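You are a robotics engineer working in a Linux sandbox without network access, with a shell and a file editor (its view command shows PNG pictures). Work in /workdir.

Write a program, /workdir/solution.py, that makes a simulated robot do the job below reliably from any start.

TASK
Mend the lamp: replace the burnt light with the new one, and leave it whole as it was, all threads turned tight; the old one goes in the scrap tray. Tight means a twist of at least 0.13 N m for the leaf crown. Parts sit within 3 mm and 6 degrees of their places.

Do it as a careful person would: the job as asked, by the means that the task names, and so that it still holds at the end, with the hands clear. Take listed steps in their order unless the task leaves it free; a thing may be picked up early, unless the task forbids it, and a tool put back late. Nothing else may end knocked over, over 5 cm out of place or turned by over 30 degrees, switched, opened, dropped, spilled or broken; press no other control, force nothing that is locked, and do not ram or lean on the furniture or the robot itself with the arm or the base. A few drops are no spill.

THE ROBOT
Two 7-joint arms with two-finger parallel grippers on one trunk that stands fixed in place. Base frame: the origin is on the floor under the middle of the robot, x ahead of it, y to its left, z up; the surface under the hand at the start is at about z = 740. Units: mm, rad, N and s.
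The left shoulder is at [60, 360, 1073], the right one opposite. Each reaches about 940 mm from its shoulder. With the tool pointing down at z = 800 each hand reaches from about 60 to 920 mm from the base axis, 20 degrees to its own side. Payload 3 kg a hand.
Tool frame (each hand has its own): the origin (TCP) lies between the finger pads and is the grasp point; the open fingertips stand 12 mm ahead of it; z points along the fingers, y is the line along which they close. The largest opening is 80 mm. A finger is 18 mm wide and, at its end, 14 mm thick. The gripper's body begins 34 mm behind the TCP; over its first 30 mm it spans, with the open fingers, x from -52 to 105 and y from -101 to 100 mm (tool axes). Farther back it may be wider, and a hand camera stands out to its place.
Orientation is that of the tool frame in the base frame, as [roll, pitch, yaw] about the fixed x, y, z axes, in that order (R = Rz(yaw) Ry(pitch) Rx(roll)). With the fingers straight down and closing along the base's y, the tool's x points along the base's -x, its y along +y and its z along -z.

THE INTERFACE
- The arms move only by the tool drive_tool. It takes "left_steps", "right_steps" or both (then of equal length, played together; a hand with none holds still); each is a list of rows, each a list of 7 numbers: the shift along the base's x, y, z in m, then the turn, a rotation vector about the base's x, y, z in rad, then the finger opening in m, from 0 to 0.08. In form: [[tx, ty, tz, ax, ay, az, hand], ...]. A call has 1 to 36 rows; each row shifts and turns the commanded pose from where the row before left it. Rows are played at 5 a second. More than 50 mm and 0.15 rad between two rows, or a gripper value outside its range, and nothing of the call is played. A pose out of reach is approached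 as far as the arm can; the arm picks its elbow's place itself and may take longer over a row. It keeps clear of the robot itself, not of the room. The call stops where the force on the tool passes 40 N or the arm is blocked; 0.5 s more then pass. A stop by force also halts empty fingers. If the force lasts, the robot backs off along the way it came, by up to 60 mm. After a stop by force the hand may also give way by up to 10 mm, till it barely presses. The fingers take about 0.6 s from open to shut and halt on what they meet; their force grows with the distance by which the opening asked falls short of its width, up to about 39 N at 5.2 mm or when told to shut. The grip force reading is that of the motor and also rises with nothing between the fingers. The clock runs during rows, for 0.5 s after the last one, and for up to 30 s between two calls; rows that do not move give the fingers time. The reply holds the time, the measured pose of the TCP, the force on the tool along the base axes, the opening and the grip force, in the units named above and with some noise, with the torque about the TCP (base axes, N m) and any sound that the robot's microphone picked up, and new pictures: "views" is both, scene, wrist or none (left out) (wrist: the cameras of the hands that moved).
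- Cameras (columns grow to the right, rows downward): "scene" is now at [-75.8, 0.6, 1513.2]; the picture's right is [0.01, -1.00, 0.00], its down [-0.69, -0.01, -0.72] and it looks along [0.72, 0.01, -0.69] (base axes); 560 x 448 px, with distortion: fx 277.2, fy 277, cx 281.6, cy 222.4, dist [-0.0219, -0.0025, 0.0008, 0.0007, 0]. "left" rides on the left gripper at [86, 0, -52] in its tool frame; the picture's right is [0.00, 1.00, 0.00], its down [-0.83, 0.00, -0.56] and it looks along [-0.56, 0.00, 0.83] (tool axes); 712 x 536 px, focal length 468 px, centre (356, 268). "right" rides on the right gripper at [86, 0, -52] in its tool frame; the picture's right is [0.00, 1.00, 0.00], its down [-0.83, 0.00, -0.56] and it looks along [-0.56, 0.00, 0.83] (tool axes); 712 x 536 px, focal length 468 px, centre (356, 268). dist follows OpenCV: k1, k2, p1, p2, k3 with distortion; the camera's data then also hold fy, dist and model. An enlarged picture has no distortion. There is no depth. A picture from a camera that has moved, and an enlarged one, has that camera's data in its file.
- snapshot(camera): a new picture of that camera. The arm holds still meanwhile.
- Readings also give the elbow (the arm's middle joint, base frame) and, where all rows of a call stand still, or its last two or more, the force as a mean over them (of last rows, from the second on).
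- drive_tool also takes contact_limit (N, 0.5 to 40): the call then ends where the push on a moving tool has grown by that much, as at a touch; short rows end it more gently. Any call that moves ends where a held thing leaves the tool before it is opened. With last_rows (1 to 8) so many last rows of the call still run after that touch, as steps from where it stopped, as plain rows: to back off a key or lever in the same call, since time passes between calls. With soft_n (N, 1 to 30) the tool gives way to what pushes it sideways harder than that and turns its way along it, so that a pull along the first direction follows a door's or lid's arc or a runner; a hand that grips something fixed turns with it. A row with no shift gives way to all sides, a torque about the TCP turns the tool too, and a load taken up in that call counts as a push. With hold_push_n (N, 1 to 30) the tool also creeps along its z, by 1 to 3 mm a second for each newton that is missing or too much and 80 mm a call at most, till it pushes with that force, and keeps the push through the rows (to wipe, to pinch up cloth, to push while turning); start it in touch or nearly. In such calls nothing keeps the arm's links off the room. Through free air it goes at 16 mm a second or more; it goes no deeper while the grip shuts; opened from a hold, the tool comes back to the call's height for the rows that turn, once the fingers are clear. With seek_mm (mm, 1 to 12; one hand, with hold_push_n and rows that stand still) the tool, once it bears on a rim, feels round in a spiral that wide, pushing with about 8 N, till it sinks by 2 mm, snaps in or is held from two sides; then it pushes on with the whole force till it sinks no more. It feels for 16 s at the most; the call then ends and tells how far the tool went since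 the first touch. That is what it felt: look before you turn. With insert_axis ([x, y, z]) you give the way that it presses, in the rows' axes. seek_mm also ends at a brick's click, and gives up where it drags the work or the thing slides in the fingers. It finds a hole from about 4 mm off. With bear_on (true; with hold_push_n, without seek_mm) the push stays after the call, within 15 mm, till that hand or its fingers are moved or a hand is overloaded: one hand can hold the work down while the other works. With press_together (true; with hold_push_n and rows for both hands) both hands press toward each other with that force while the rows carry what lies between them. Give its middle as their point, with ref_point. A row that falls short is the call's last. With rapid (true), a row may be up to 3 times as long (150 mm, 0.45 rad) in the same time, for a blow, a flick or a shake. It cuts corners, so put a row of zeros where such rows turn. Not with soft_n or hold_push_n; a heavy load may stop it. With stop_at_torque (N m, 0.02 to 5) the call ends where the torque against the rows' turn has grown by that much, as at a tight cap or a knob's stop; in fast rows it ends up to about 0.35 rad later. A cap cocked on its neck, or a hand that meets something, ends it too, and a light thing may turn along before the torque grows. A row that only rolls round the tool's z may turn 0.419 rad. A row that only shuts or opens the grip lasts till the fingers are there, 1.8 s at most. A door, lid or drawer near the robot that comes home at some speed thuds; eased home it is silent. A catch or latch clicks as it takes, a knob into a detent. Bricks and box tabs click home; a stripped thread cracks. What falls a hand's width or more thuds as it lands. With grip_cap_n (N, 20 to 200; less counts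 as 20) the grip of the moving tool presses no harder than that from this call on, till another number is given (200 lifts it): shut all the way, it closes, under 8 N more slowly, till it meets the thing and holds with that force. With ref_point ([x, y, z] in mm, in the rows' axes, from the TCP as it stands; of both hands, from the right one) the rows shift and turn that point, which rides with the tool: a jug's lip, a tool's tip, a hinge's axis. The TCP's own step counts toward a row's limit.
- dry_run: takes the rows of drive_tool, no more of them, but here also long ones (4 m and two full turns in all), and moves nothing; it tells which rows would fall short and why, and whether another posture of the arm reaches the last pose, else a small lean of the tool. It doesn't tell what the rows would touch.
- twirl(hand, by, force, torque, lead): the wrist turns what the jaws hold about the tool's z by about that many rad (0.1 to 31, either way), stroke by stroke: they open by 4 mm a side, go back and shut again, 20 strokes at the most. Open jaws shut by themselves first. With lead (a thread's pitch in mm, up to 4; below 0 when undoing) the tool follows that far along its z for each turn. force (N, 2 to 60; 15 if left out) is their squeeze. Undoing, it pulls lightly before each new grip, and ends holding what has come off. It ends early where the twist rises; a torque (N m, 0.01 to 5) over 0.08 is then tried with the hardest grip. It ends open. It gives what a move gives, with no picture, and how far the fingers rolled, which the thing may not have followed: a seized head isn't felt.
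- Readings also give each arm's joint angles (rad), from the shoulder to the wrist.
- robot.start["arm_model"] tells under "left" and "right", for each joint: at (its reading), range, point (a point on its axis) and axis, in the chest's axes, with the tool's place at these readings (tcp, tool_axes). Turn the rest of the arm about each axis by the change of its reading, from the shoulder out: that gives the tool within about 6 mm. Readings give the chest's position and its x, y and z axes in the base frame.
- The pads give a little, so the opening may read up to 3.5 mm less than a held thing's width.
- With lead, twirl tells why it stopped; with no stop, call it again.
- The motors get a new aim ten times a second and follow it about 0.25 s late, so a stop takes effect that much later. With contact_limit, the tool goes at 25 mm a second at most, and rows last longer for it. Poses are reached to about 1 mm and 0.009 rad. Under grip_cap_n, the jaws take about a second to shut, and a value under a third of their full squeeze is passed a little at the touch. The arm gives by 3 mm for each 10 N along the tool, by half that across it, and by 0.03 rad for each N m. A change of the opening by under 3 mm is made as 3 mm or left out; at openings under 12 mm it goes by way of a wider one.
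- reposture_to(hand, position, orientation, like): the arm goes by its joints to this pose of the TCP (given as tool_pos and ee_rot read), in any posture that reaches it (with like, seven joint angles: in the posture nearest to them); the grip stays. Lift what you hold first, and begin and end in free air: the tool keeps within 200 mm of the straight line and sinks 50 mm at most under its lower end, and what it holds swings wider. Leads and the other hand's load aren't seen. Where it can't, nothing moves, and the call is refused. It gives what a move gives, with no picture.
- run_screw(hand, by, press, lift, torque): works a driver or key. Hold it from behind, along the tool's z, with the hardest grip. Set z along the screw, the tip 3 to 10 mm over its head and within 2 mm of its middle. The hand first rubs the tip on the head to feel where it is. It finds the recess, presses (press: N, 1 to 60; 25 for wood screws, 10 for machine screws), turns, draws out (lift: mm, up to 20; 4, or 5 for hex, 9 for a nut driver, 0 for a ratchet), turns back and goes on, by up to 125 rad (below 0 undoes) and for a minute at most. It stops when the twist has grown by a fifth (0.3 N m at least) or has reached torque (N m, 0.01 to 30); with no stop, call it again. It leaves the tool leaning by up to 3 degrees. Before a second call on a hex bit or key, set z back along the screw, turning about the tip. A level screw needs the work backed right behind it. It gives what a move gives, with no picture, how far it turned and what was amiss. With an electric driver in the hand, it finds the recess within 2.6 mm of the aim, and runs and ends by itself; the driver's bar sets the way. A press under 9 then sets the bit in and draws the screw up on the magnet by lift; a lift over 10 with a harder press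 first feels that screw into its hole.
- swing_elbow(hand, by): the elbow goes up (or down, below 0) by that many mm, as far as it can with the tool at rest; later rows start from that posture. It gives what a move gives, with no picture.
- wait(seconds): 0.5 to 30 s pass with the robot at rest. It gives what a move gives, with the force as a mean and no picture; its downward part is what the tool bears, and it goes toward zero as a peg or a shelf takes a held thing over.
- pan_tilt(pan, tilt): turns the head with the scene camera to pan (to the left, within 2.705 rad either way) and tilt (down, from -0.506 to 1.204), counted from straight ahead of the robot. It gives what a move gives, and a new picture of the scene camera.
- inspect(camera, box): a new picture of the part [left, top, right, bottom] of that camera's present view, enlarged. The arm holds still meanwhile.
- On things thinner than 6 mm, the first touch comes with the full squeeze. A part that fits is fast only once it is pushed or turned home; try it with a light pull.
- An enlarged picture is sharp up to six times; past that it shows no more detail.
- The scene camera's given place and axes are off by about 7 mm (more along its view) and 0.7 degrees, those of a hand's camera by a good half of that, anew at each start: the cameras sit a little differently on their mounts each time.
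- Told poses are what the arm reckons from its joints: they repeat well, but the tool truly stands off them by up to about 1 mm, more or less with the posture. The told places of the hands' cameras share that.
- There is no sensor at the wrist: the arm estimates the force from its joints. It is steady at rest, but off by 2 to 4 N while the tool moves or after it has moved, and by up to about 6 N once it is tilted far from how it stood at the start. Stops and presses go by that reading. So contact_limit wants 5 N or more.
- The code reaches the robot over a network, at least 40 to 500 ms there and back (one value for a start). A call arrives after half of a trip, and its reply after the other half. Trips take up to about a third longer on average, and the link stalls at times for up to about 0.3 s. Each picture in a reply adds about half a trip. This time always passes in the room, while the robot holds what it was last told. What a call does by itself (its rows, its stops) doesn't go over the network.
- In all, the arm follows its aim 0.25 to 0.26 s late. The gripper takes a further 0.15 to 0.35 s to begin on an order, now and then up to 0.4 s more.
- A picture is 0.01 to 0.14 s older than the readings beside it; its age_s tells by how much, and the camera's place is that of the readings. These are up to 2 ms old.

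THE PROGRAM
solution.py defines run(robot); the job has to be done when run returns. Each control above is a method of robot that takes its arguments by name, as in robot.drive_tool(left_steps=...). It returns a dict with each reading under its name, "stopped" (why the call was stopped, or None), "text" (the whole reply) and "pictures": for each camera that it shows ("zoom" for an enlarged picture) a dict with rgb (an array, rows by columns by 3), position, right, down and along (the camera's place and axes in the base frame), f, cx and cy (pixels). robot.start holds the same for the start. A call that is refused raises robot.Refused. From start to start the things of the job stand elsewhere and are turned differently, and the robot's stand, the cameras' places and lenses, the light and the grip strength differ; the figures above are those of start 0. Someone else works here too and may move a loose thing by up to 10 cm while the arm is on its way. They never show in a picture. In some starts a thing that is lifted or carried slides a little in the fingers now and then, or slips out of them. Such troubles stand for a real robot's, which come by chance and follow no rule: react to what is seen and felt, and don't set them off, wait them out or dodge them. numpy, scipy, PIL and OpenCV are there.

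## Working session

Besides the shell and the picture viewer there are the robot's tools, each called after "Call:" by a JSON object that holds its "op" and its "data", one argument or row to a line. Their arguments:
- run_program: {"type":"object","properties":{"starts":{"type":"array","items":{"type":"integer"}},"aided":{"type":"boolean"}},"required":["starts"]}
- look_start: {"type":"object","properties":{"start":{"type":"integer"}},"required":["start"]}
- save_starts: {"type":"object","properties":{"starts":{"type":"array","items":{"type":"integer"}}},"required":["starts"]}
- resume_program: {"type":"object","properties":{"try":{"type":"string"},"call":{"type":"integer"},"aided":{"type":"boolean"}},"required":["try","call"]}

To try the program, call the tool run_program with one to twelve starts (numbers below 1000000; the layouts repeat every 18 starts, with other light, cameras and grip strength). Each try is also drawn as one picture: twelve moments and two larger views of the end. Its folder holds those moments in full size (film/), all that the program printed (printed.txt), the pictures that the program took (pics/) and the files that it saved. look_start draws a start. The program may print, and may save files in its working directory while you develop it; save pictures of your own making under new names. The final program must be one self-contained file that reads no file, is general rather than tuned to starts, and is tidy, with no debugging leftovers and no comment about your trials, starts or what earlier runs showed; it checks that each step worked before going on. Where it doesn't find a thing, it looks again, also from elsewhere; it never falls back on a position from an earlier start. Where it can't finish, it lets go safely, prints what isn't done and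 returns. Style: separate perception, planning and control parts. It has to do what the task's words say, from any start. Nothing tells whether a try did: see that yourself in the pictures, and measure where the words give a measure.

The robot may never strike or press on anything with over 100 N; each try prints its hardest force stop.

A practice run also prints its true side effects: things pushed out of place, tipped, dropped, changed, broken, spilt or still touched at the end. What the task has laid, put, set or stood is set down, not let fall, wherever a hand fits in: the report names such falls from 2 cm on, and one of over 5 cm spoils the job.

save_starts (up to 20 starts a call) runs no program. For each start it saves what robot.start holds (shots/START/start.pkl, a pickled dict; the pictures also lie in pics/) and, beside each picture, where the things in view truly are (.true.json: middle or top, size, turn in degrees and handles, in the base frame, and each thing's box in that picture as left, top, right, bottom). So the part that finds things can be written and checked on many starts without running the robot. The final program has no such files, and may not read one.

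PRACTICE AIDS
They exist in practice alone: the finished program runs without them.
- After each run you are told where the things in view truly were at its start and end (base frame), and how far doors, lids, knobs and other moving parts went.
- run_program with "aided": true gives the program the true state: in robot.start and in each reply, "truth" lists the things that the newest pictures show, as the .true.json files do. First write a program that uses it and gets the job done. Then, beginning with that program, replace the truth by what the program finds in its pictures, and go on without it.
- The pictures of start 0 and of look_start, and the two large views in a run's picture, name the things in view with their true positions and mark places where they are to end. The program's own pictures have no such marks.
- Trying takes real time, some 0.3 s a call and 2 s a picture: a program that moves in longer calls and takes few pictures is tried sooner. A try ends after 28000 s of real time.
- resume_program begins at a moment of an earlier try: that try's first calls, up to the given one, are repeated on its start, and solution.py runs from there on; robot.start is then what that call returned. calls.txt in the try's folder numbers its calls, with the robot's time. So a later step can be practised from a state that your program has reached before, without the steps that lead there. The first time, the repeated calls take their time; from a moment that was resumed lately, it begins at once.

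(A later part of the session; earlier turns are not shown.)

```bash
cd /workdir && ls . dev src && wc -l src/*.py && cat src/p0*.py src/p1*.py src/p2*.py
```

```text
.:
__pycache__
dev
pics
runs
shots
solution.py
src
start0

dev:
a1.py
a2.py
build.sh
e1.py
e2.py
e3.py
e4.py
e5.py
ed.py
lib.py
lying.py
mont.py
mounts.pkl
pick.py
show.py
slides.py
t_cal.py
t_col.py
t_find.py
t_hand.py
t_lamp.py
t_plan.py
t_prof.py
t_rod.py
t_sh.py
v5.py
wrap.py
xlib.py

src:
p0_head.py
p1_things.py
p2_view.py
p3_fit.py
p4_find.py
p5_plan.py
p6_arm.py
p7_job.py
   84 src/p0_head.py
  125 src/p1_things.py
  185 src/p2_view.py
   90 src/p3_fit.py
  136 src/p4_find.py
  415 src/p5_plan.py
  164 src/p6_arm.py
  428 src/p7_job.py
 1627 total
"""Mend the pineapple lamp: take it apart, swap the ring light, rebuild it and tighten the crown.

The file has four parts: what is known of the things, perception (pictures to poses), planning
(poses to hand postures and paths) and control (the robot calls and the job itself).
Lengths are in mm, angles in rad, forces in N, all in the base frame unless said otherwise.
"""
import copy
import itertools
from contextlib import suppress
from dataclasses import dataclass, field
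from functools import cached_property, lru_cache, partial

import cv2
import numpy as np
from scipy.optimize import least_squares
from scipy.spatial.transform import Rotation

UP = np.array([0.0, 0.0, 1.0])
TABLE_Z = 740.0
FOOT_TOP = 768.0
ROD_TOP = 859.0


def unit(vectors):
    return vectors / np.maximum(np.linalg.norm(vectors, axis=-1, keepdims=True), 1e-9)


def turn_by(vector):
    return Rotation.from_rotvec(vector).as_matrix()


def heading(angle):
    return np.stack([np.cos(angle), np.sin(angle), np.zeros_like(angle)], -1)


def wrapped(angle):
    return (angle + np.pi) % (2 * np.pi) - np.pi


def swing(start, end):
    """The least turn that takes one direction to another, as a rotation vector."""
    cross = np.cross(start, end)
    return unit(cross) * np.arctan2(np.linalg.norm(cross), start @ end)


@dataclass(frozen=True, eq=False)
class Pose:
    """A frame in the room. A thing's frame lies in the middle of its underside, with z toward its top."""
    place: np.ndarray
    turn: np.ndarray = field(default_factory=lambda: np.eye(3))

    @property
    def axis(self):
        return self.turn[:, 2]

    @property
    def tilt(self):
        return np.arccos(np.clip(self.axis[2], -1, 1))

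    def at(self, height):
        return self.place + height * self.axis

    def outward(self, points):
        return points @ self.turn.T + self.place

    def inward(self, points):
        return (points - self.place) @ self.turn

    def __matmul__(self, inner):
        return Pose(self.outward(inner.place), self.turn @ inner.turn)

    def inverse(self):
        return Pose(self.inward(np.zeros(3)), self.turn.T)

    def shifted(self, shift):
        return Pose(self.place + shift, self.turn)

    def turned(self, vector, pivot):
        turn = turn_by(vector)
        return Pose(pivot + turn @ (self.place - pivot), turn @ self.turn)


def standing(xy, z, yaw=0.0):
    return Pose(np.array([xy[0], xy[1], z], float), turn_by(yaw * UP))


# ======================================================================================
# The things
# ======================================================================================

@dataclass(frozen=True, eq=False)
class Round:
    """A turned shape. Its corners are (height, radius) pairs."""
    name: str
    outline: tuple      # corners of the outer wall, from the bottom up
    bore: tuple         # corners of the inner wall
    rims: tuple         # the circles that show as edges in a picture
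    smooth: tuple       # the (low, high) stretch of the outer wall whose sides show as clean edges
    tint: tuple = ()    # its colours, as ranges of red / green, blue / green and green
    seat: float = FOOT_TOP      # the height of its underside in the whole lamp

    @property
    def height(self):
        return self.outline[-1][0]

    @property
    def radius(self):
        return max(radius for _, radius in self.outline)

    def radius_at(self, height):
        return np.interp(height, *zip(*self.outline))

    @cached_property
    def skin(self):
        """Points all over its outer wall."""
        heights = np.linspace(0, self.height, int(self.height / 9) + 2)
        ring = heading(np.linspace(0, 2 * np.pi, int(self.radius) + 2, endpoint=False))
        return (self.radius_at(heights)[:, None, None] * ring + heights[:, None, None] * UP).reshape(-1, 3)

    def hides(self, points, eye, slack=0.2):
        """Which points its material hides from an eye (all in its own frame)."""
        toward, span = unit(eye - points), np.hypot(self.height / 2, self.radius)
        nearest = ((self.height / 2 * UP - points) * toward).sum(-1)
        sight = points + np.maximum(nearest + np.arange(-span, span, 0.8)[:, None], 0.4)[..., None] * toward
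        radius, height = np.hypot(sight[..., 0], sight[..., 1]), sight[..., 2]
        return ((height > slack) & (height < self.height - slack) & (radius < self.radius_at(height) - slack)
                & (radius > np.interp(height, *zip(*self.bore)) + slack)).any(0)

    def edges(self, eye, rough):
        """Points on the edges that an eye sees, and the edges' directions (all in its own frame)."""
        points, directions = [], []
        for height, radius in self.rims:
            angles = np.linspace(0, 2 * np.pi, int(18 + 2.5 * radius), endpoint=False)
            points.append(radius * heading(angles) + height * UP)
            directions.append(heading(angles + np.pi / 2))
        low, high = (0, self.height) if rough else self.smooth
        for side in (-1, 1):
            heights = np.arange(low + 1.0, high, 1.6)
            radii = self.radius_at(heights)
            slopes = self.radius_at(heights + 0.5) - self.radius_at(heights - 0.5)
            cosines = (radii + slopes * (eye[2] - heights)) / max(np.hypot(*eye[:2]), 1e-6)
            outward = heading(np.arctan2(eye[1], eye[0]) + side * np.arccos(np.clip(cosines, -1, 1)))
            grazed = np.abs(cosines) < 0.9
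            points.append((radii[:, None] * outward + heights[:, None] * UP)[grazed])
            directions.append((slopes[:, None] * outward + UP)[grazed])
        points, directions = np.concatenate(points), np.concatenate(directions)
        apparent = np.linalg.norm(np.cross(unit(directions), unit(eye - points)), axis=1)
        seen = np.diff(np.floor(np.cumsum(apparent)), prepend=0) > 0      # evenly spaced as the eye sees them
        seen[seen] = ~self.hides(points[seen], eye)
        return points[seen], directions[seen]


@dataclass(frozen=True, eq=False)
class Block:
    """A box, known in pictures by the outline of its top."""
    name: str
    half: tuple
    height: float
    corner: float
    tint: tuple

    @cached_property
    def skin(self):
        """Its corners."""
        return np.array(list(itertools.product((-1, 1), (-1, 1), (0, 1)))) * (*self.half, self.height)

    def covers(self, points, margin=0.0):
        """Which points (in its own frame) lie over or under it."""
        return (np.abs(points[..., :2]) <= np.add(self.half, margin)).all(-1)

    def edges(self, eye=None, rough=False):
        points, directions = [], []
        for along, side in itertools.product((0, 1), (-1, 1)):
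            direction, outward = np.eye(3)[along], side * np.eye(3)[1 - along]
            steps = np.linspace(-1, 1, 24)[:, None] * (self.half[along] - self.corner)
            points.append(steps * direction + self.half[1 - along] * outward + self.height * UP)
            directions.append(np.tile(direction, (24, 1)))
        return np.concatenate(points), np.concatenate(directions)


MAT_TINT = ((0.66, 0.97), (1.1, 1.5), (20, 220))
WHITE = ((0.83, 1.08), (0.89, 1.12), (85, 400))
LIGHT = dict(outline=((0, 14), (14, 14), (15, 13)), bore=((0, 3.6), (15, 3.6)),
             rims=((14, 14), (15, 13), (15, 3.6), (0, 14), (0, 3.7)), smooth=(0, 14))
NEW_LIGHT = Round("new light", **LIGHT, tint=WHITE)
BURNT_LIGHT = Round("burnt light", **LIGHT, tint=((1.12, 1.65), (0.35, 0.88), (25, 170)))
DIFFUSER = Round("frosted diffuser", outline=((0, 17.3), (58.5, 17.3), (61, 15.5)),
                 bore=((0, 15), (58, 15), (58.1, 3.7), (61, 3.7)),
                 rims=((58.5, 17.3), (61, 15.5), (61, 3.7), (0, 17.3), (0, 15)), smooth=(0, 58),
                 tint=WHITE)
SHADE = Round("citrine shade", outline=((0, 21.8), (12, 25.5), (24, 27), (36, 27.5), (48, 26.8), (60, 25), (72, 20.8)),
              bore=((0, 18.4), (72, 18.4)), rims=((72, 20.8), (72, 18.4), (0, 21.8), (0, 18.4)), smooth=(0, 0),
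              tint=((0.98, 2.0), (0.0, 0.66), (18, 400)))
COLLAR = Round("brass collar", outline=((0, 16), (2, 17.5), (4.9, 17.5), (5, 21.3), (13, 21.3), (14, 20.6)),
               bore=((0, 3.6), (14, 3.6)), rims=((14, 20.6), (14, 3.6), (5, 21.3), (0, 16)), smooth=(5, 13),
               tint=((0.85, 1.7), (0.15, 1.06), (20, 400)), seat=835.0)
CROWN = Round("leaf crown", outline=((0, 13), (14, 13), (14.1, 10.5), (32, 11.5), (45, 2)),
              bore=((0, 3), (12, 3), (12.1, -1), (45, -1)), rims=((0, 13), (14, 13), (0, 3.5)), smooth=(0, 14),
              tint=((0.0, 0.68), (0.0, 0.92), (14, 200)), seat=849.0)
ROD = Round("rod", outline=((0, 3), (90, 3), (91, 2.1)), bore=((0, -1), (91, -1)), rims=((91, 2.1),), smooth=(0, 0))
FOOT = Block("lamp foot", half=(50, 50), height=26.0, corner=5, tint=((0.85, 1.12), (0.6, 1.06), (90, 400)))
TRAY = Block("scrap tray", half=(55, 45), height=22.0, corner=12, tint=((1.6, 6.0), (0.75, 1.35), (10, 160)))
CLEAT = Block("cleat", half=(7, 43), height=14.0, corner=0, tint=())
CLEAT_PLACES = [standing(58 * heading(way), 0, way) for way in np.arange(4) * np.pi / 2]      # in the foot's frame
STACK = (DIFFUSER, SHADE, COLLAR, CROWN)        # what goes on the rod after the light, in that order
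TRAY_FLOOR = 744.0
LED_RING = 8.8
THREAD_PITCH = 1.0
THREAD_LENGTH = 4.0


# ======================================================================================
# Perception
# ======================================================================================

FINGERS_ROW = 380       # the hand's own fingers show below this row of its camera's picture


def sample(image, pixels):
    """The image's values at a table of pixels."""
    if not pixels.size:
        return np.zeros(pixels.shape[:2] + image.shape[2:])
    return cv2.remap(image, np.nan_to_num(pixels).astype(np.float32), None, cv2.INTER_LINEAR,
                     borderMode=cv2.BORDER_REPLICATE)


class View:
    """A picture with its camera: where points of the room fall in it, and the other way round."""

    def __init__(self, picture, mount=np.zeros(6), balance=np.ones(3)):
        self.rgb, self.balance = picture["rgb"], balance
        self.told = Pose(np.array(picture["position"], float),
                         np.array([picture["right"], picture["down"], picture["along"]], float).T)
        self.position = self.told.outward(mount[:3])
        self.axes = turn_by(mount[3:]) @ self.told.turn.T
        self.focal = np.array([picture["f"], picture.get("fy", picture["f"])], float)
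        self.centre = np.array([picture["cx"], picture["cy"]], float) - 0.5
        self.radial = np.asarray(picture.get("dist", (0, 0)), float)[:2]
        self.size = np.array(self.rgb.shape[1::-1])
        self.known = {}         # round things, with their poses, that may hide others
        self.rough = False      # whether it shows no more than a silhouette

    def depth(self, points):
        return (points - self.position) @ self.axes[2]

    def project(self, points):
        local = (points - self.position) @ self.axes.T
        flat = local[..., :2] / np.maximum(local[..., 2:], 1.0)
        if self.radial.any():
            square = np.minimum((flat ** 2).sum(-1, keepdims=True), 3.0)
            flat = flat * (1 + self.radial[0] * square + self.radial[1] * square ** 2)
        return flat * self.focal + self.centre

    def rays(self, pixels):
        flat = bent = (np.asarray(pixels, float) - self.centre) / self.focal
        for _ in range(4 * bool(self.radial.any())):
            square = (flat ** 2).sum(-1, keepdims=True)
            flat = bent / (1 + self.radial[0] * square + self.radial[1] * square ** 2)
        return np.concatenate([flat, np.ones_like(flat[..., :1])], -1) @ self.axes

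    def on_level(self, pixels, z):
        rays = self.rays(pixels)
        return self.position + rays * ((z - self.position[2]) / np.minimum(rays[..., 2], -1e-3))[..., None]

    def inside(self, pixels, margin=0):
        return ((pixels >= margin) & (pixels <= self.size - 1 - margin)).all(-1)

    def colours(self, pixels):
        """The white-balanced colours at the pixels."""
        return sample(self.rgb, pixels) * self.balance.astype(np.float32)

    def shows(self, points, tint):
        """Which points of a table of points are seen in that tint."""
        pixels = self.project(points)
        return self.inside(pixels) & has_tint(self.colours(pixels), tint)

    def with_picture(self, rgb, rough=False):
        view = copy.copy(self)
        view.rgb, view.size, view.rough = rgb, np.array(rgb.shape[1::-1]), rough
        view.__dict__.pop("grain", None)
        return view

    def above_fingers(self):
        return self.with_picture(self.rgb[:FINGERS_ROW])

    def silhouette(self, shape, others=()):
        """The same view, showing only a soft mask of what has the shape's tint and is none of the others."""
        mask = has_tint(cv2.blur(self.rgb, (3, 3)) * self.balance, shape.tint).astype(np.float32)
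        for other, pose in others:
            mask[self.patch(other, pose)] = 0
        mask = cv2.morphologyEx(mask, cv2.MORPH_OPEN, np.ones((3, 3)))
        return self.with_picture(np.dstack([cv2.GaussianBlur(100 * mask, (0, 0), 2.0)] * 3), rough=True)

    def overlook(self, shape, pose):
        """Count the outline of a known thing as no edge."""
        outline = cv2.morphologyEx(self.patch(shape, pose).astype(np.uint8), cv2.MORPH_GRADIENT, np.ones((9, 9)))
        self.grain[outline > 0] = 0

    def patch(self, shape, pose):
        """The mask of the pixels that a thing covers."""
        points, mask = pose.outward(shape.skin), np.zeros(self.rgb.shape[:2], np.uint8)
        if self.depth(points).min() > 20:
            cv2.fillConvexPoly(mask, cv2.convexHull(self.project(points).round().astype(np.int32)), 1)
        return mask > 0

    @cached_property
    def grain(self):
        """For each pixel, the way that an edge runs there (as a doubled angle), from 0 to 1 long."""
        smooth = cv2.GaussianBlur(self.rgb.astype(np.float32), (0, 0), 1.0)
        across, down = (cv2.Sobel(smooth, cv2.CV_32F, k, 1 - k, scale=0.125) for k in (1, 0))
        sums = np.dstack([(across ** 2 - down ** 2).sum(2), 2 * (across * down).sum(2), (across ** 2 + down ** 2).sum(2)])
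        sums = cv2.GaussianBlur(sums, (0, 0), 0.8)
        return sums[..., :2] / (sums[..., 2:] + 25.0)


def level_grid(low, high, step, z):
    xs, ys = (np.arange(a, b, step) for a, b in zip(low, high))
    return np.stack([*np.meshgrid(xs, ys, indexing="ij"), np.full((len(xs), len(ys)), z)], -1)


def has_tint(colours, tint):
    red, green, blue = np.moveaxis(colours + 4.0, -1, 0)
    return np.all([(low <= value) & (value <= high) for value, (low, high) in zip((red / green, blue / green, green), tint)], 0)


def white_balance(pictures):
    """The gains that give the mat, which fills most of the table, its usual colour."""
    grid, colours = level_grid((450, -250), (850, 450), 8, TABLE_Z), []
    for view in map(View, pictures):
        pixels = view.project(grid)
        colours.append(view.colours(pixels)[view.inside(pixels)])
    return np.array([80, 98, 120]) / np.median(np.concatenate(colours), 0)


def mat_texture(view, grid):
    """The mat's mottling laid flat on the grid, and where it is seen."""
    pixels = view.project(grid)
    colours = cv2.GaussianBlur(view.colours(pixels), (0, 0), 1.0)
    seen = (view.inside(pixels, 3) & has_tint(colours, MAT_TINT)).astype(np.uint8)
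    seen = cv2.erode(cv2.morphologyEx(seen, cv2.MORPH_CLOSE, np.ones((5, 5))), np.ones((9, 9)))
    light = np.log(colours.sum(-1) + 10)
    return light - cv2.GaussianBlur(light, (0, 0), 4.0), seen


def match_mat(views, half=18, reach=15):
    """Pixel pairs that show the same spot of the mat: (first view, second view, pixels, pixels)."""
    middles = np.array([view.on_level(view.centre, TABLE_Z)[:2] for view in views])
    low = middles.min(0) - 260
    grid = level_grid(low, middles.max(0) + 260, 1.0, TABLE_Z)
    maps = [mat_texture(view, grid) for view in views]
    whole = [cv2.erode(seen, np.ones((2 * half + 1,) * 2)) for _, seen in maps]
    wide, pairs = half + reach, []
    for a, b in itertools.combinations(range(len(views)), 2):
        spots = []
        for i, j in np.argwhere((whole[a] & whole[b])[wide:-wide:28, wide:-wide:28]) * 28 + wide:
            fit = cv2.matchTemplate(maps[b][0][i - wide:i + wide + 1, j - wide:j + wide + 1],
                                    maps[a][0][i - half:i + half + 1, j - half:j + half + 1], cv2.TM_CCOEFF_NORMED)
            u, v = np.unravel_index(fit.argmax(), fit.shape)
            if fit[u, v] > 0.6 and 0 < min(u, v) and max(u, v) < 2 * reach:
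                spots.append([i, j, i + u - reach + peak_offset(*fit[u - 1:u + 2, v]),
                              j + v - reach + peak_offset(*fit[u, v - 1:v + 2])])
        if len(spots) >= 4:
            spots = np.array(spots).reshape(-1, 2, 2) + low
            spots = np.concatenate([spots, np.full((len(spots), 2, 1), TABLE_Z)], -1)
            pairs.append((a, b, views[a].project(spots[:, 0]), views[b].project(spots[:, 1])))
    return pairs


def peak_offset(before, at, after):
    """Where a parabola through three even samples peaks, counted from the middle one."""
    return np.clip(0.5 * (after - before) / np.maximum(2 * at - before - after, 1e-9), -0.5, 0.5)


def calibrate_mount(pictures, balance):
    """How a hand camera truly sits on its mount (shift and turn), or None if the pictures don't tell.

    The same spots of the flat mat must come out at the same place from every posture of the hand.
    """
    pairs = match_mat([View(picture, balance=balance) for picture in pictures])
    if len({index for pair in pairs for index in pair[:2]}) < 4:
        return None

    def misses(unknown):
        views = [View(picture, unknown[:6]) for picture in pictures]

        def spot(view, pixels):
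            near = view.on_level(pixels, TABLE_Z)[:, :2] - views[1].position[:2]
            return view.on_level(pixels, TABLE_Z + unknown[6] + near @ unknown[7:])[:, :2]

        gaps = [(spot(views[a], first) - spot(views[b], second)).ravel() for a, b, first, second in pairs]
        return np.concatenate(gaps + [unknown * [0.05, 0.05, 0.05, 30, 30, 30, 1.0, 300, 300]])

    fit = least_squares(misses, np.zeros(9), loss="soft_l1", f_scale=0.4, x_scale=[1] * 3 + [0.003] * 3 + [1] + [0.003] * 2)
    return fit.x[:6] if np.median(np.abs(fit.fun)) < 0.6 else None
```

```bash
cd /workdir && cat src/p3*.py src/p4*.py
```

```text
@dataclass
class Fit:
    pose: Pose
    support: float      # grows with the length of edge that the pictures bear out
    agreement: float    # the share of its edges that they bear out


def edges_in(view, shape, pose):
    """A shape's edge points in the room, with their pixels and the edge normals there."""
    points, directions = shape.edges(pose.inward(view.position), view.rough)
    points, directions = pose.outward(points), directions @ pose.turn.T
    for other, where in view.known.items():
        if other is not shape and np.hypot(*(where.place - pose.place)[:2]) < 120:
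            seen = ~other.hides(where.inward(points), where.inward(view.position))
            points, directions = points[seen], directions[seen]
    pixels = view.project(points)
    return points, pixels, unit(view.project(points + 0.1 * directions) - pixels)[:, ::-1] * [1, -1]


def edge_match(shape, pose, views, shifts=np.zeros((1, 3))):
    """How the pictures' edges follow the shape's, for each shift: the support and the agreement of a Fit."""
    total, count = 0.0, 0
    for view in views:
        points, _, normals = edges_in(view, shape, pose)
        pixels = view.project(points + shifts[:, None])
        wanted = np.stack([normals[:, 0] ** 2 - normals[:, 1] ** 2, 2 * normals[:, 0] * normals[:, 1]], -1)
        seen = view.inside(pixels)
        total, count = total + ((sample(view.grain, pixels) * wanted).sum(2) * seen).sum(1), count + seen.sum(1)
    return total - 0.2 * count, total / np.maximum(count, 25)


def nearest_edges(view, pixels, normals, reach):
    """For each pixel, how far along its normal the picture has an edge, and how clear that is (0 to 1)."""
    steps = np.arange(-reach - 1.5, reach + 1.6, 0.5)
    line = pixels[:, None] + steps[:, None] * normals[:, None]
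    along = (normals[:, ::-1] * [1, -1])[:, None]
    colours = sum(view.colours(line + k * along) for k in (-1.5, -0.5, 0.5, 1.5)) / 4
    slope = np.linalg.norm(colours[:, 4:] + colours[:, 3:-1] - colours[:, 1:-3] - colours[:, :-4], axis=-1) / 3
    before, at, after, steps = slope[:, :-2], slope[:, 1:-1], slope[:, 2:], steps[3:-3]
    clear = (at >= before) * (at >= after) * at ** 2 / (at ** 2 + 36.0)
    best = np.arange(len(at)), (clear * at ** 0.3 * np.exp(-(steps / reach) ** 2)).argmax(1)
    return steps[best[1]] + peak_offset(before[best], at[best], after[best]), clear[best] * view.inside(pixels, 4)


def leeway(shifts, turns=(0, 0, 0), axes=np.eye(3)):
    """How far a fit may move a pose along and about three axes: a row of shift and turn for each."""
    return np.kron(np.eye(2), axes.T) * np.concatenate([shifts, turns])[:, None]


def refine(shape, pose, views, play):
    """The pose near the given one at which the shape's edges lie on those in the pictures."""
    moved = np.zeros(len(play))
    for reach in (6, 4, 3, 2, 2):
        pivot, slopes, misses, weights = pose.at(shape.height / 2), [], [], []
        for view in views:
            points, pixels, normals = edges_in(view, shape, pose)
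            miss, clear = nearest_edges(view, pixels, normals, reach)
            motion = play[:, None, :3] + np.cross(play[:, None, 3:], points - pivot)
            slopes.append(((view.project(points + 0.01 * motion) - pixels) * normals).sum(-1).T / 0.01)
            misses.append(miss)
            weights.append(clear)
        slopes, misses, weights = map(np.concatenate, (slopes, misses, weights))
        step = np.zeros(len(play))
        for scale in (reach, reach / 2, reach / 4, reach / 4):
            trust = weights / (1 + ((misses - slopes @ step) / scale) ** 2)
            step = np.linalg.solve(slopes.T * trust @ slopes + np.eye(len(play)), slopes.T * trust @ misses - moved)
        moved += step
        pose = pose.turned(step @ play[:, 3:], pivot).shifted(step @ play[:, :3])
    return pose


def disc(reach, step, first=np.eye(3)[0], second=np.eye(3)[1]):
    """Shifts that cover a disc in the plane of two directions."""
    ticks = step * np.arange(-(reach // step), reach // step + 1)
    grid = np.stack(np.meshgrid(ticks, ticks), -1).reshape(-1, 2)
    return grid[np.hypot(*grid.T) <= reach] @ np.array([first, second])


def best_fit(shape, guesses, shifts, views, play, tries=2):
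    """The best fit that starts from one of the guesses, moved by one of the shifts."""
    scores = np.array([edge_match(shape, guess, views, shifts)[0] for guess in guesses])
    fits = []
    for _ in range(tries):
        guess, shift = np.unravel_index(scores.argmax(), scores.shape)
        scores[guess, np.linalg.norm(shifts - shifts[shift], axis=1) < 4] = -np.inf
        pose = refine(shape, guesses[guess].shifted(shifts[shift]), views, play)
        fits.append(Fit(pose, *np.ravel(edge_match(shape, pose, views))))
    return max(fits, key=lambda fit: fit.support)


def looks_right(part, fit, views):
    """Whether the edges and the colours in the pictures bear a fitted part out."""
    for view in views:
        patch = view.patch(part, fit.pose)
        if patch.sum() < 100 or has_tint(view.rgb[patch] * view.balance, part.tint).mean() < 0.35:
            return False
    return fit.agreement > (0.27 if part in (SHADE, CROWN) else 0.36)


def confirm(part, pose, views, reach=10, rise=1.0):
    """The part's pose if it still rests about where and as it was thought to, else None."""
    wobble = 0.004 if np.sin(pose.tilt) < 0.05 else 0.1
    fit = best_fit(part, [pose], disc(reach, 0.8), views, leeway((5, 5, rise), [wobble] * 3))
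    return fit.pose if looks_right(part, fit, views) else None


def find_on_rod(part, rod, views):
    """The pose of a part that sits at any height on the rod, or None."""
    shifts = disc(2.2, 0.7)[:, None] + np.arange(0, ROD_TOP - part.seat + 1)[:, None] * UP
    fit = best_fit(part, [standing(rod.place, part.seat)], shifts.reshape(-1, 3), views, leeway((2, 2, 2), (0.005, 0.005, 0)))
    return fit.pose if looks_right(part, fit, views) else None


def pose_in_hand(part, pose, tool, view):
    """The pose of a held part, which may have slid and turned between the pads, or None if it isn't there."""
    play = leeway((3, 1, 3), (0.01, 0.05, 0.01), tool.turn)
    views = [view, view.silhouette(part)] if part is SHADE else [view]
    kept = best_fit(part, [pose], disc(1.5, 0.75, *view.axes[:2]), views, play / 3, tries=1)
    turned = [pose.turned(angle * tool.turn[:, 1], tool.place) for angle in np.linspace(-0.42, 0.42, 13)]
    slid = best_fit(part, turned, disc(14, 1.0, tool.turn[:, 0], tool.axis), views, play, tries=4)
    fit = slid if slid.support > 1.06 * kept.support else kept
    return fit.pose if looks_right(part, fit, [view]) else None


def upside_down(part, pose):
    return pose.turned(np.pi * pose.turn[:, 0], pose.at(part.height / 2))


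def diodes_on_top(pose, views):
    """The pose of the new light, turned over if need be, so that the face with the eight diodes is its top."""
    sides = [(face, view) for face in (pose, upside_down(NEW_LIGHT, pose)) for view in views]
    face, view = max(sides, key=lambda side: side[0].axis @ unit(side[1].position - side[0].place))
    angles = np.linspace(0, 2 * np.pi, 64, endpoint=False)
    blue = view.colours(view.project(face.outward(LED_RING * heading(angles[None]) + NEW_LIGHT.height * UP)))[0, :, 2]
    return face if abs(blue @ np.exp(8j * angles)) > 0.035 * blue.sum() else upside_down(NEW_LIGHT, face)


def peaks(grid, strength, least, apart, most):
    """The grid's points at which the strength peaks, the strongest first."""
    strength = strength.copy()
    for _ in range(most):
        if strength.max() < least:
            return
        spot = grid[np.unravel_index(strength.argmax(), strength.shape)]
        strength[np.linalg.norm((grid - spot)[..., :2], axis=-1) < apart] = 0
        yield spot


def find_part(part, views, floor, others, grounds):
    """The pose of a part that stands or lies in any way on the floor (a 4 mm grid of points), or None.

    Others and grounds list known things with their poses: those that it isn't on, and those that it may be on.
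    """
    views = [view.above_fingers() for view in views]
    masks = [view.silhouette(part, others) for view in views]
    for view, (shape, pose) in itertools.product(views + masks, [*others, *grounds]):
        view.overlook(shape, pose)
    middles = floor + min(part.height / 2, part.radius) * UP
    tinted = np.min([np.where(mask.inside(mask.project(middles)), sample(mask.rgb, mask.project(middles))[..., 0], 0)
                     for mask in masks], 0)
    fits = []
    for spot in peaks(floor, cv2.GaussianBlur(tinted, (0, 0), part.radius / 7) * np.isfinite(floor[..., 2]), 33, 28, 8):
        step = np.clip(min(view.depth(spot) for view in views) / 150, 1.3, 2.5)
        upright = Pose(spot)
        lying = [Pose(spot + part.radius * UP - part.height / 2 * heading(way), turn_by(np.pi / 2 * heading(way + np.pi / 2)))
                 for way in np.linspace(0, 2 * np.pi, 32, endpoint=False)]
        for guesses, play in (([upright], leeway((5, 5, 1))), ([upside_down(part, upright)], leeway((5, 5, 1))),
                              ([upright, upside_down(part, upright)] + lying, leeway((5, 5, 2), (0.1, 0.1, 0.2)))):
            fit = best_fit(part, guesses, disc(18, step), views + masks, play, tries=min(len(guesses), 4))
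            fit.support *= 1.0 if len(guesses) == 1 else 0.93
            fits.append(fit)
    fits = [fit for fit in fits if fit.agreement > 0.4 and looks_right(part, fit, views)]
    if not fits:
        return None
    pose = max(fits, key=lambda fit: fit.support).pose
    return diodes_on_top(pose, views) if part is NEW_LIGHT else pose


def spot_lamp(view):
    """Roughly where the whole lamp stands, or None: green over amber over a pale foot, with mat around it."""
    grid = level_grid((350, -500), (1000, 700), 4, 0.0)
    signs = [(CROWN.tint, [(0, 0, z) for z in (856, 866, 876)]),
             (SHADE.tint, [(0, y, z) for y in (-14, 14) for z in (785, 805, 825)]),
             (FOOT.tint, [(x, y, FOOT_TOP) for x in (-35, 0, 35) for y in (-40, 40)]),
             (MAT_TINT, [100 * heading(way) + TABLE_Z * UP for way in np.linspace(1.5, 4.8, 8)])]
    strength = np.prod([np.mean([view.shows(grid + point, tint) for point in points], 0) for tint, points in signs], 0)
    return next(peaks(grid + TABLE_Z * UP, cv2.GaussianBlur(strength, (0, 0), 1.0), 0.15, 1, 1), None)


def fit_block(block, guesses, reach, views):
    """The pose of the foot or the tray, within reach of one of the guesses, or None."""
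    views = [view.above_fingers() for view in views]
    fit = best_fit(block, guesses, disc(reach, 1.5), views, leeway((5, 5, 0.05), (0, 0, 0.05)), tries=3)
    inner = fit.pose.outward(block.edges()[0] * [0.85, 0.85, 1])[None]
    tinted = max(view.shows(inner, block.tint).mean() for view in views)
    return fit.pose if fit.agreement > 0.42 and tinted > 0.3 else None


def find_foot(spot, views):
    return fit_block(FOOT, [standing(spot, TABLE_Z, yaw) for yaw in np.linspace(-0.75, 0.8, 24)], 55, views)


def sight_foot(foot, view):
    """The pose of the foot if it still stands about there, centred under the rod's tip where that shows, else None."""
    foot = fit_block(FOOT, [foot], 6, [view])
    if foot is None:
        return None
    rod = best_fit(ROD, [standing(foot.place, FOOT_TOP)], disc(3, 0.4), [view], leeway((3, 3, 0.05)))
    return foot.shifted((rod.pose.place - foot.place) * [1, 1, 0]) if rod.agreement > 0.55 else foot


def find_tray(view):
    grid = level_grid((350, -600), (1000, 700), 5, TABLE_Z + TRAY.height / 2)
    for spot in peaks(grid, cv2.GaussianBlur(view.shows(grid, TRAY.tint).astype(float), (0, 0), 6), 0.4, 90, 3):
        pose = fit_block(TRAY, [standing(spot, TABLE_Z, yaw) for yaw in np.linspace(0, np.pi, 40, endpoint=False)], 24, [view])
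        if pose is not None:
            return pose
    return None


def bare_mat(views, grid):
    """Where on the grid any of the views shows the bare mat."""
    seen = [cv2.medianBlur(view.shows(grid, MAT_TINT).astype(np.uint8), 3) for view in views]
    return np.any(seen, 0)
```

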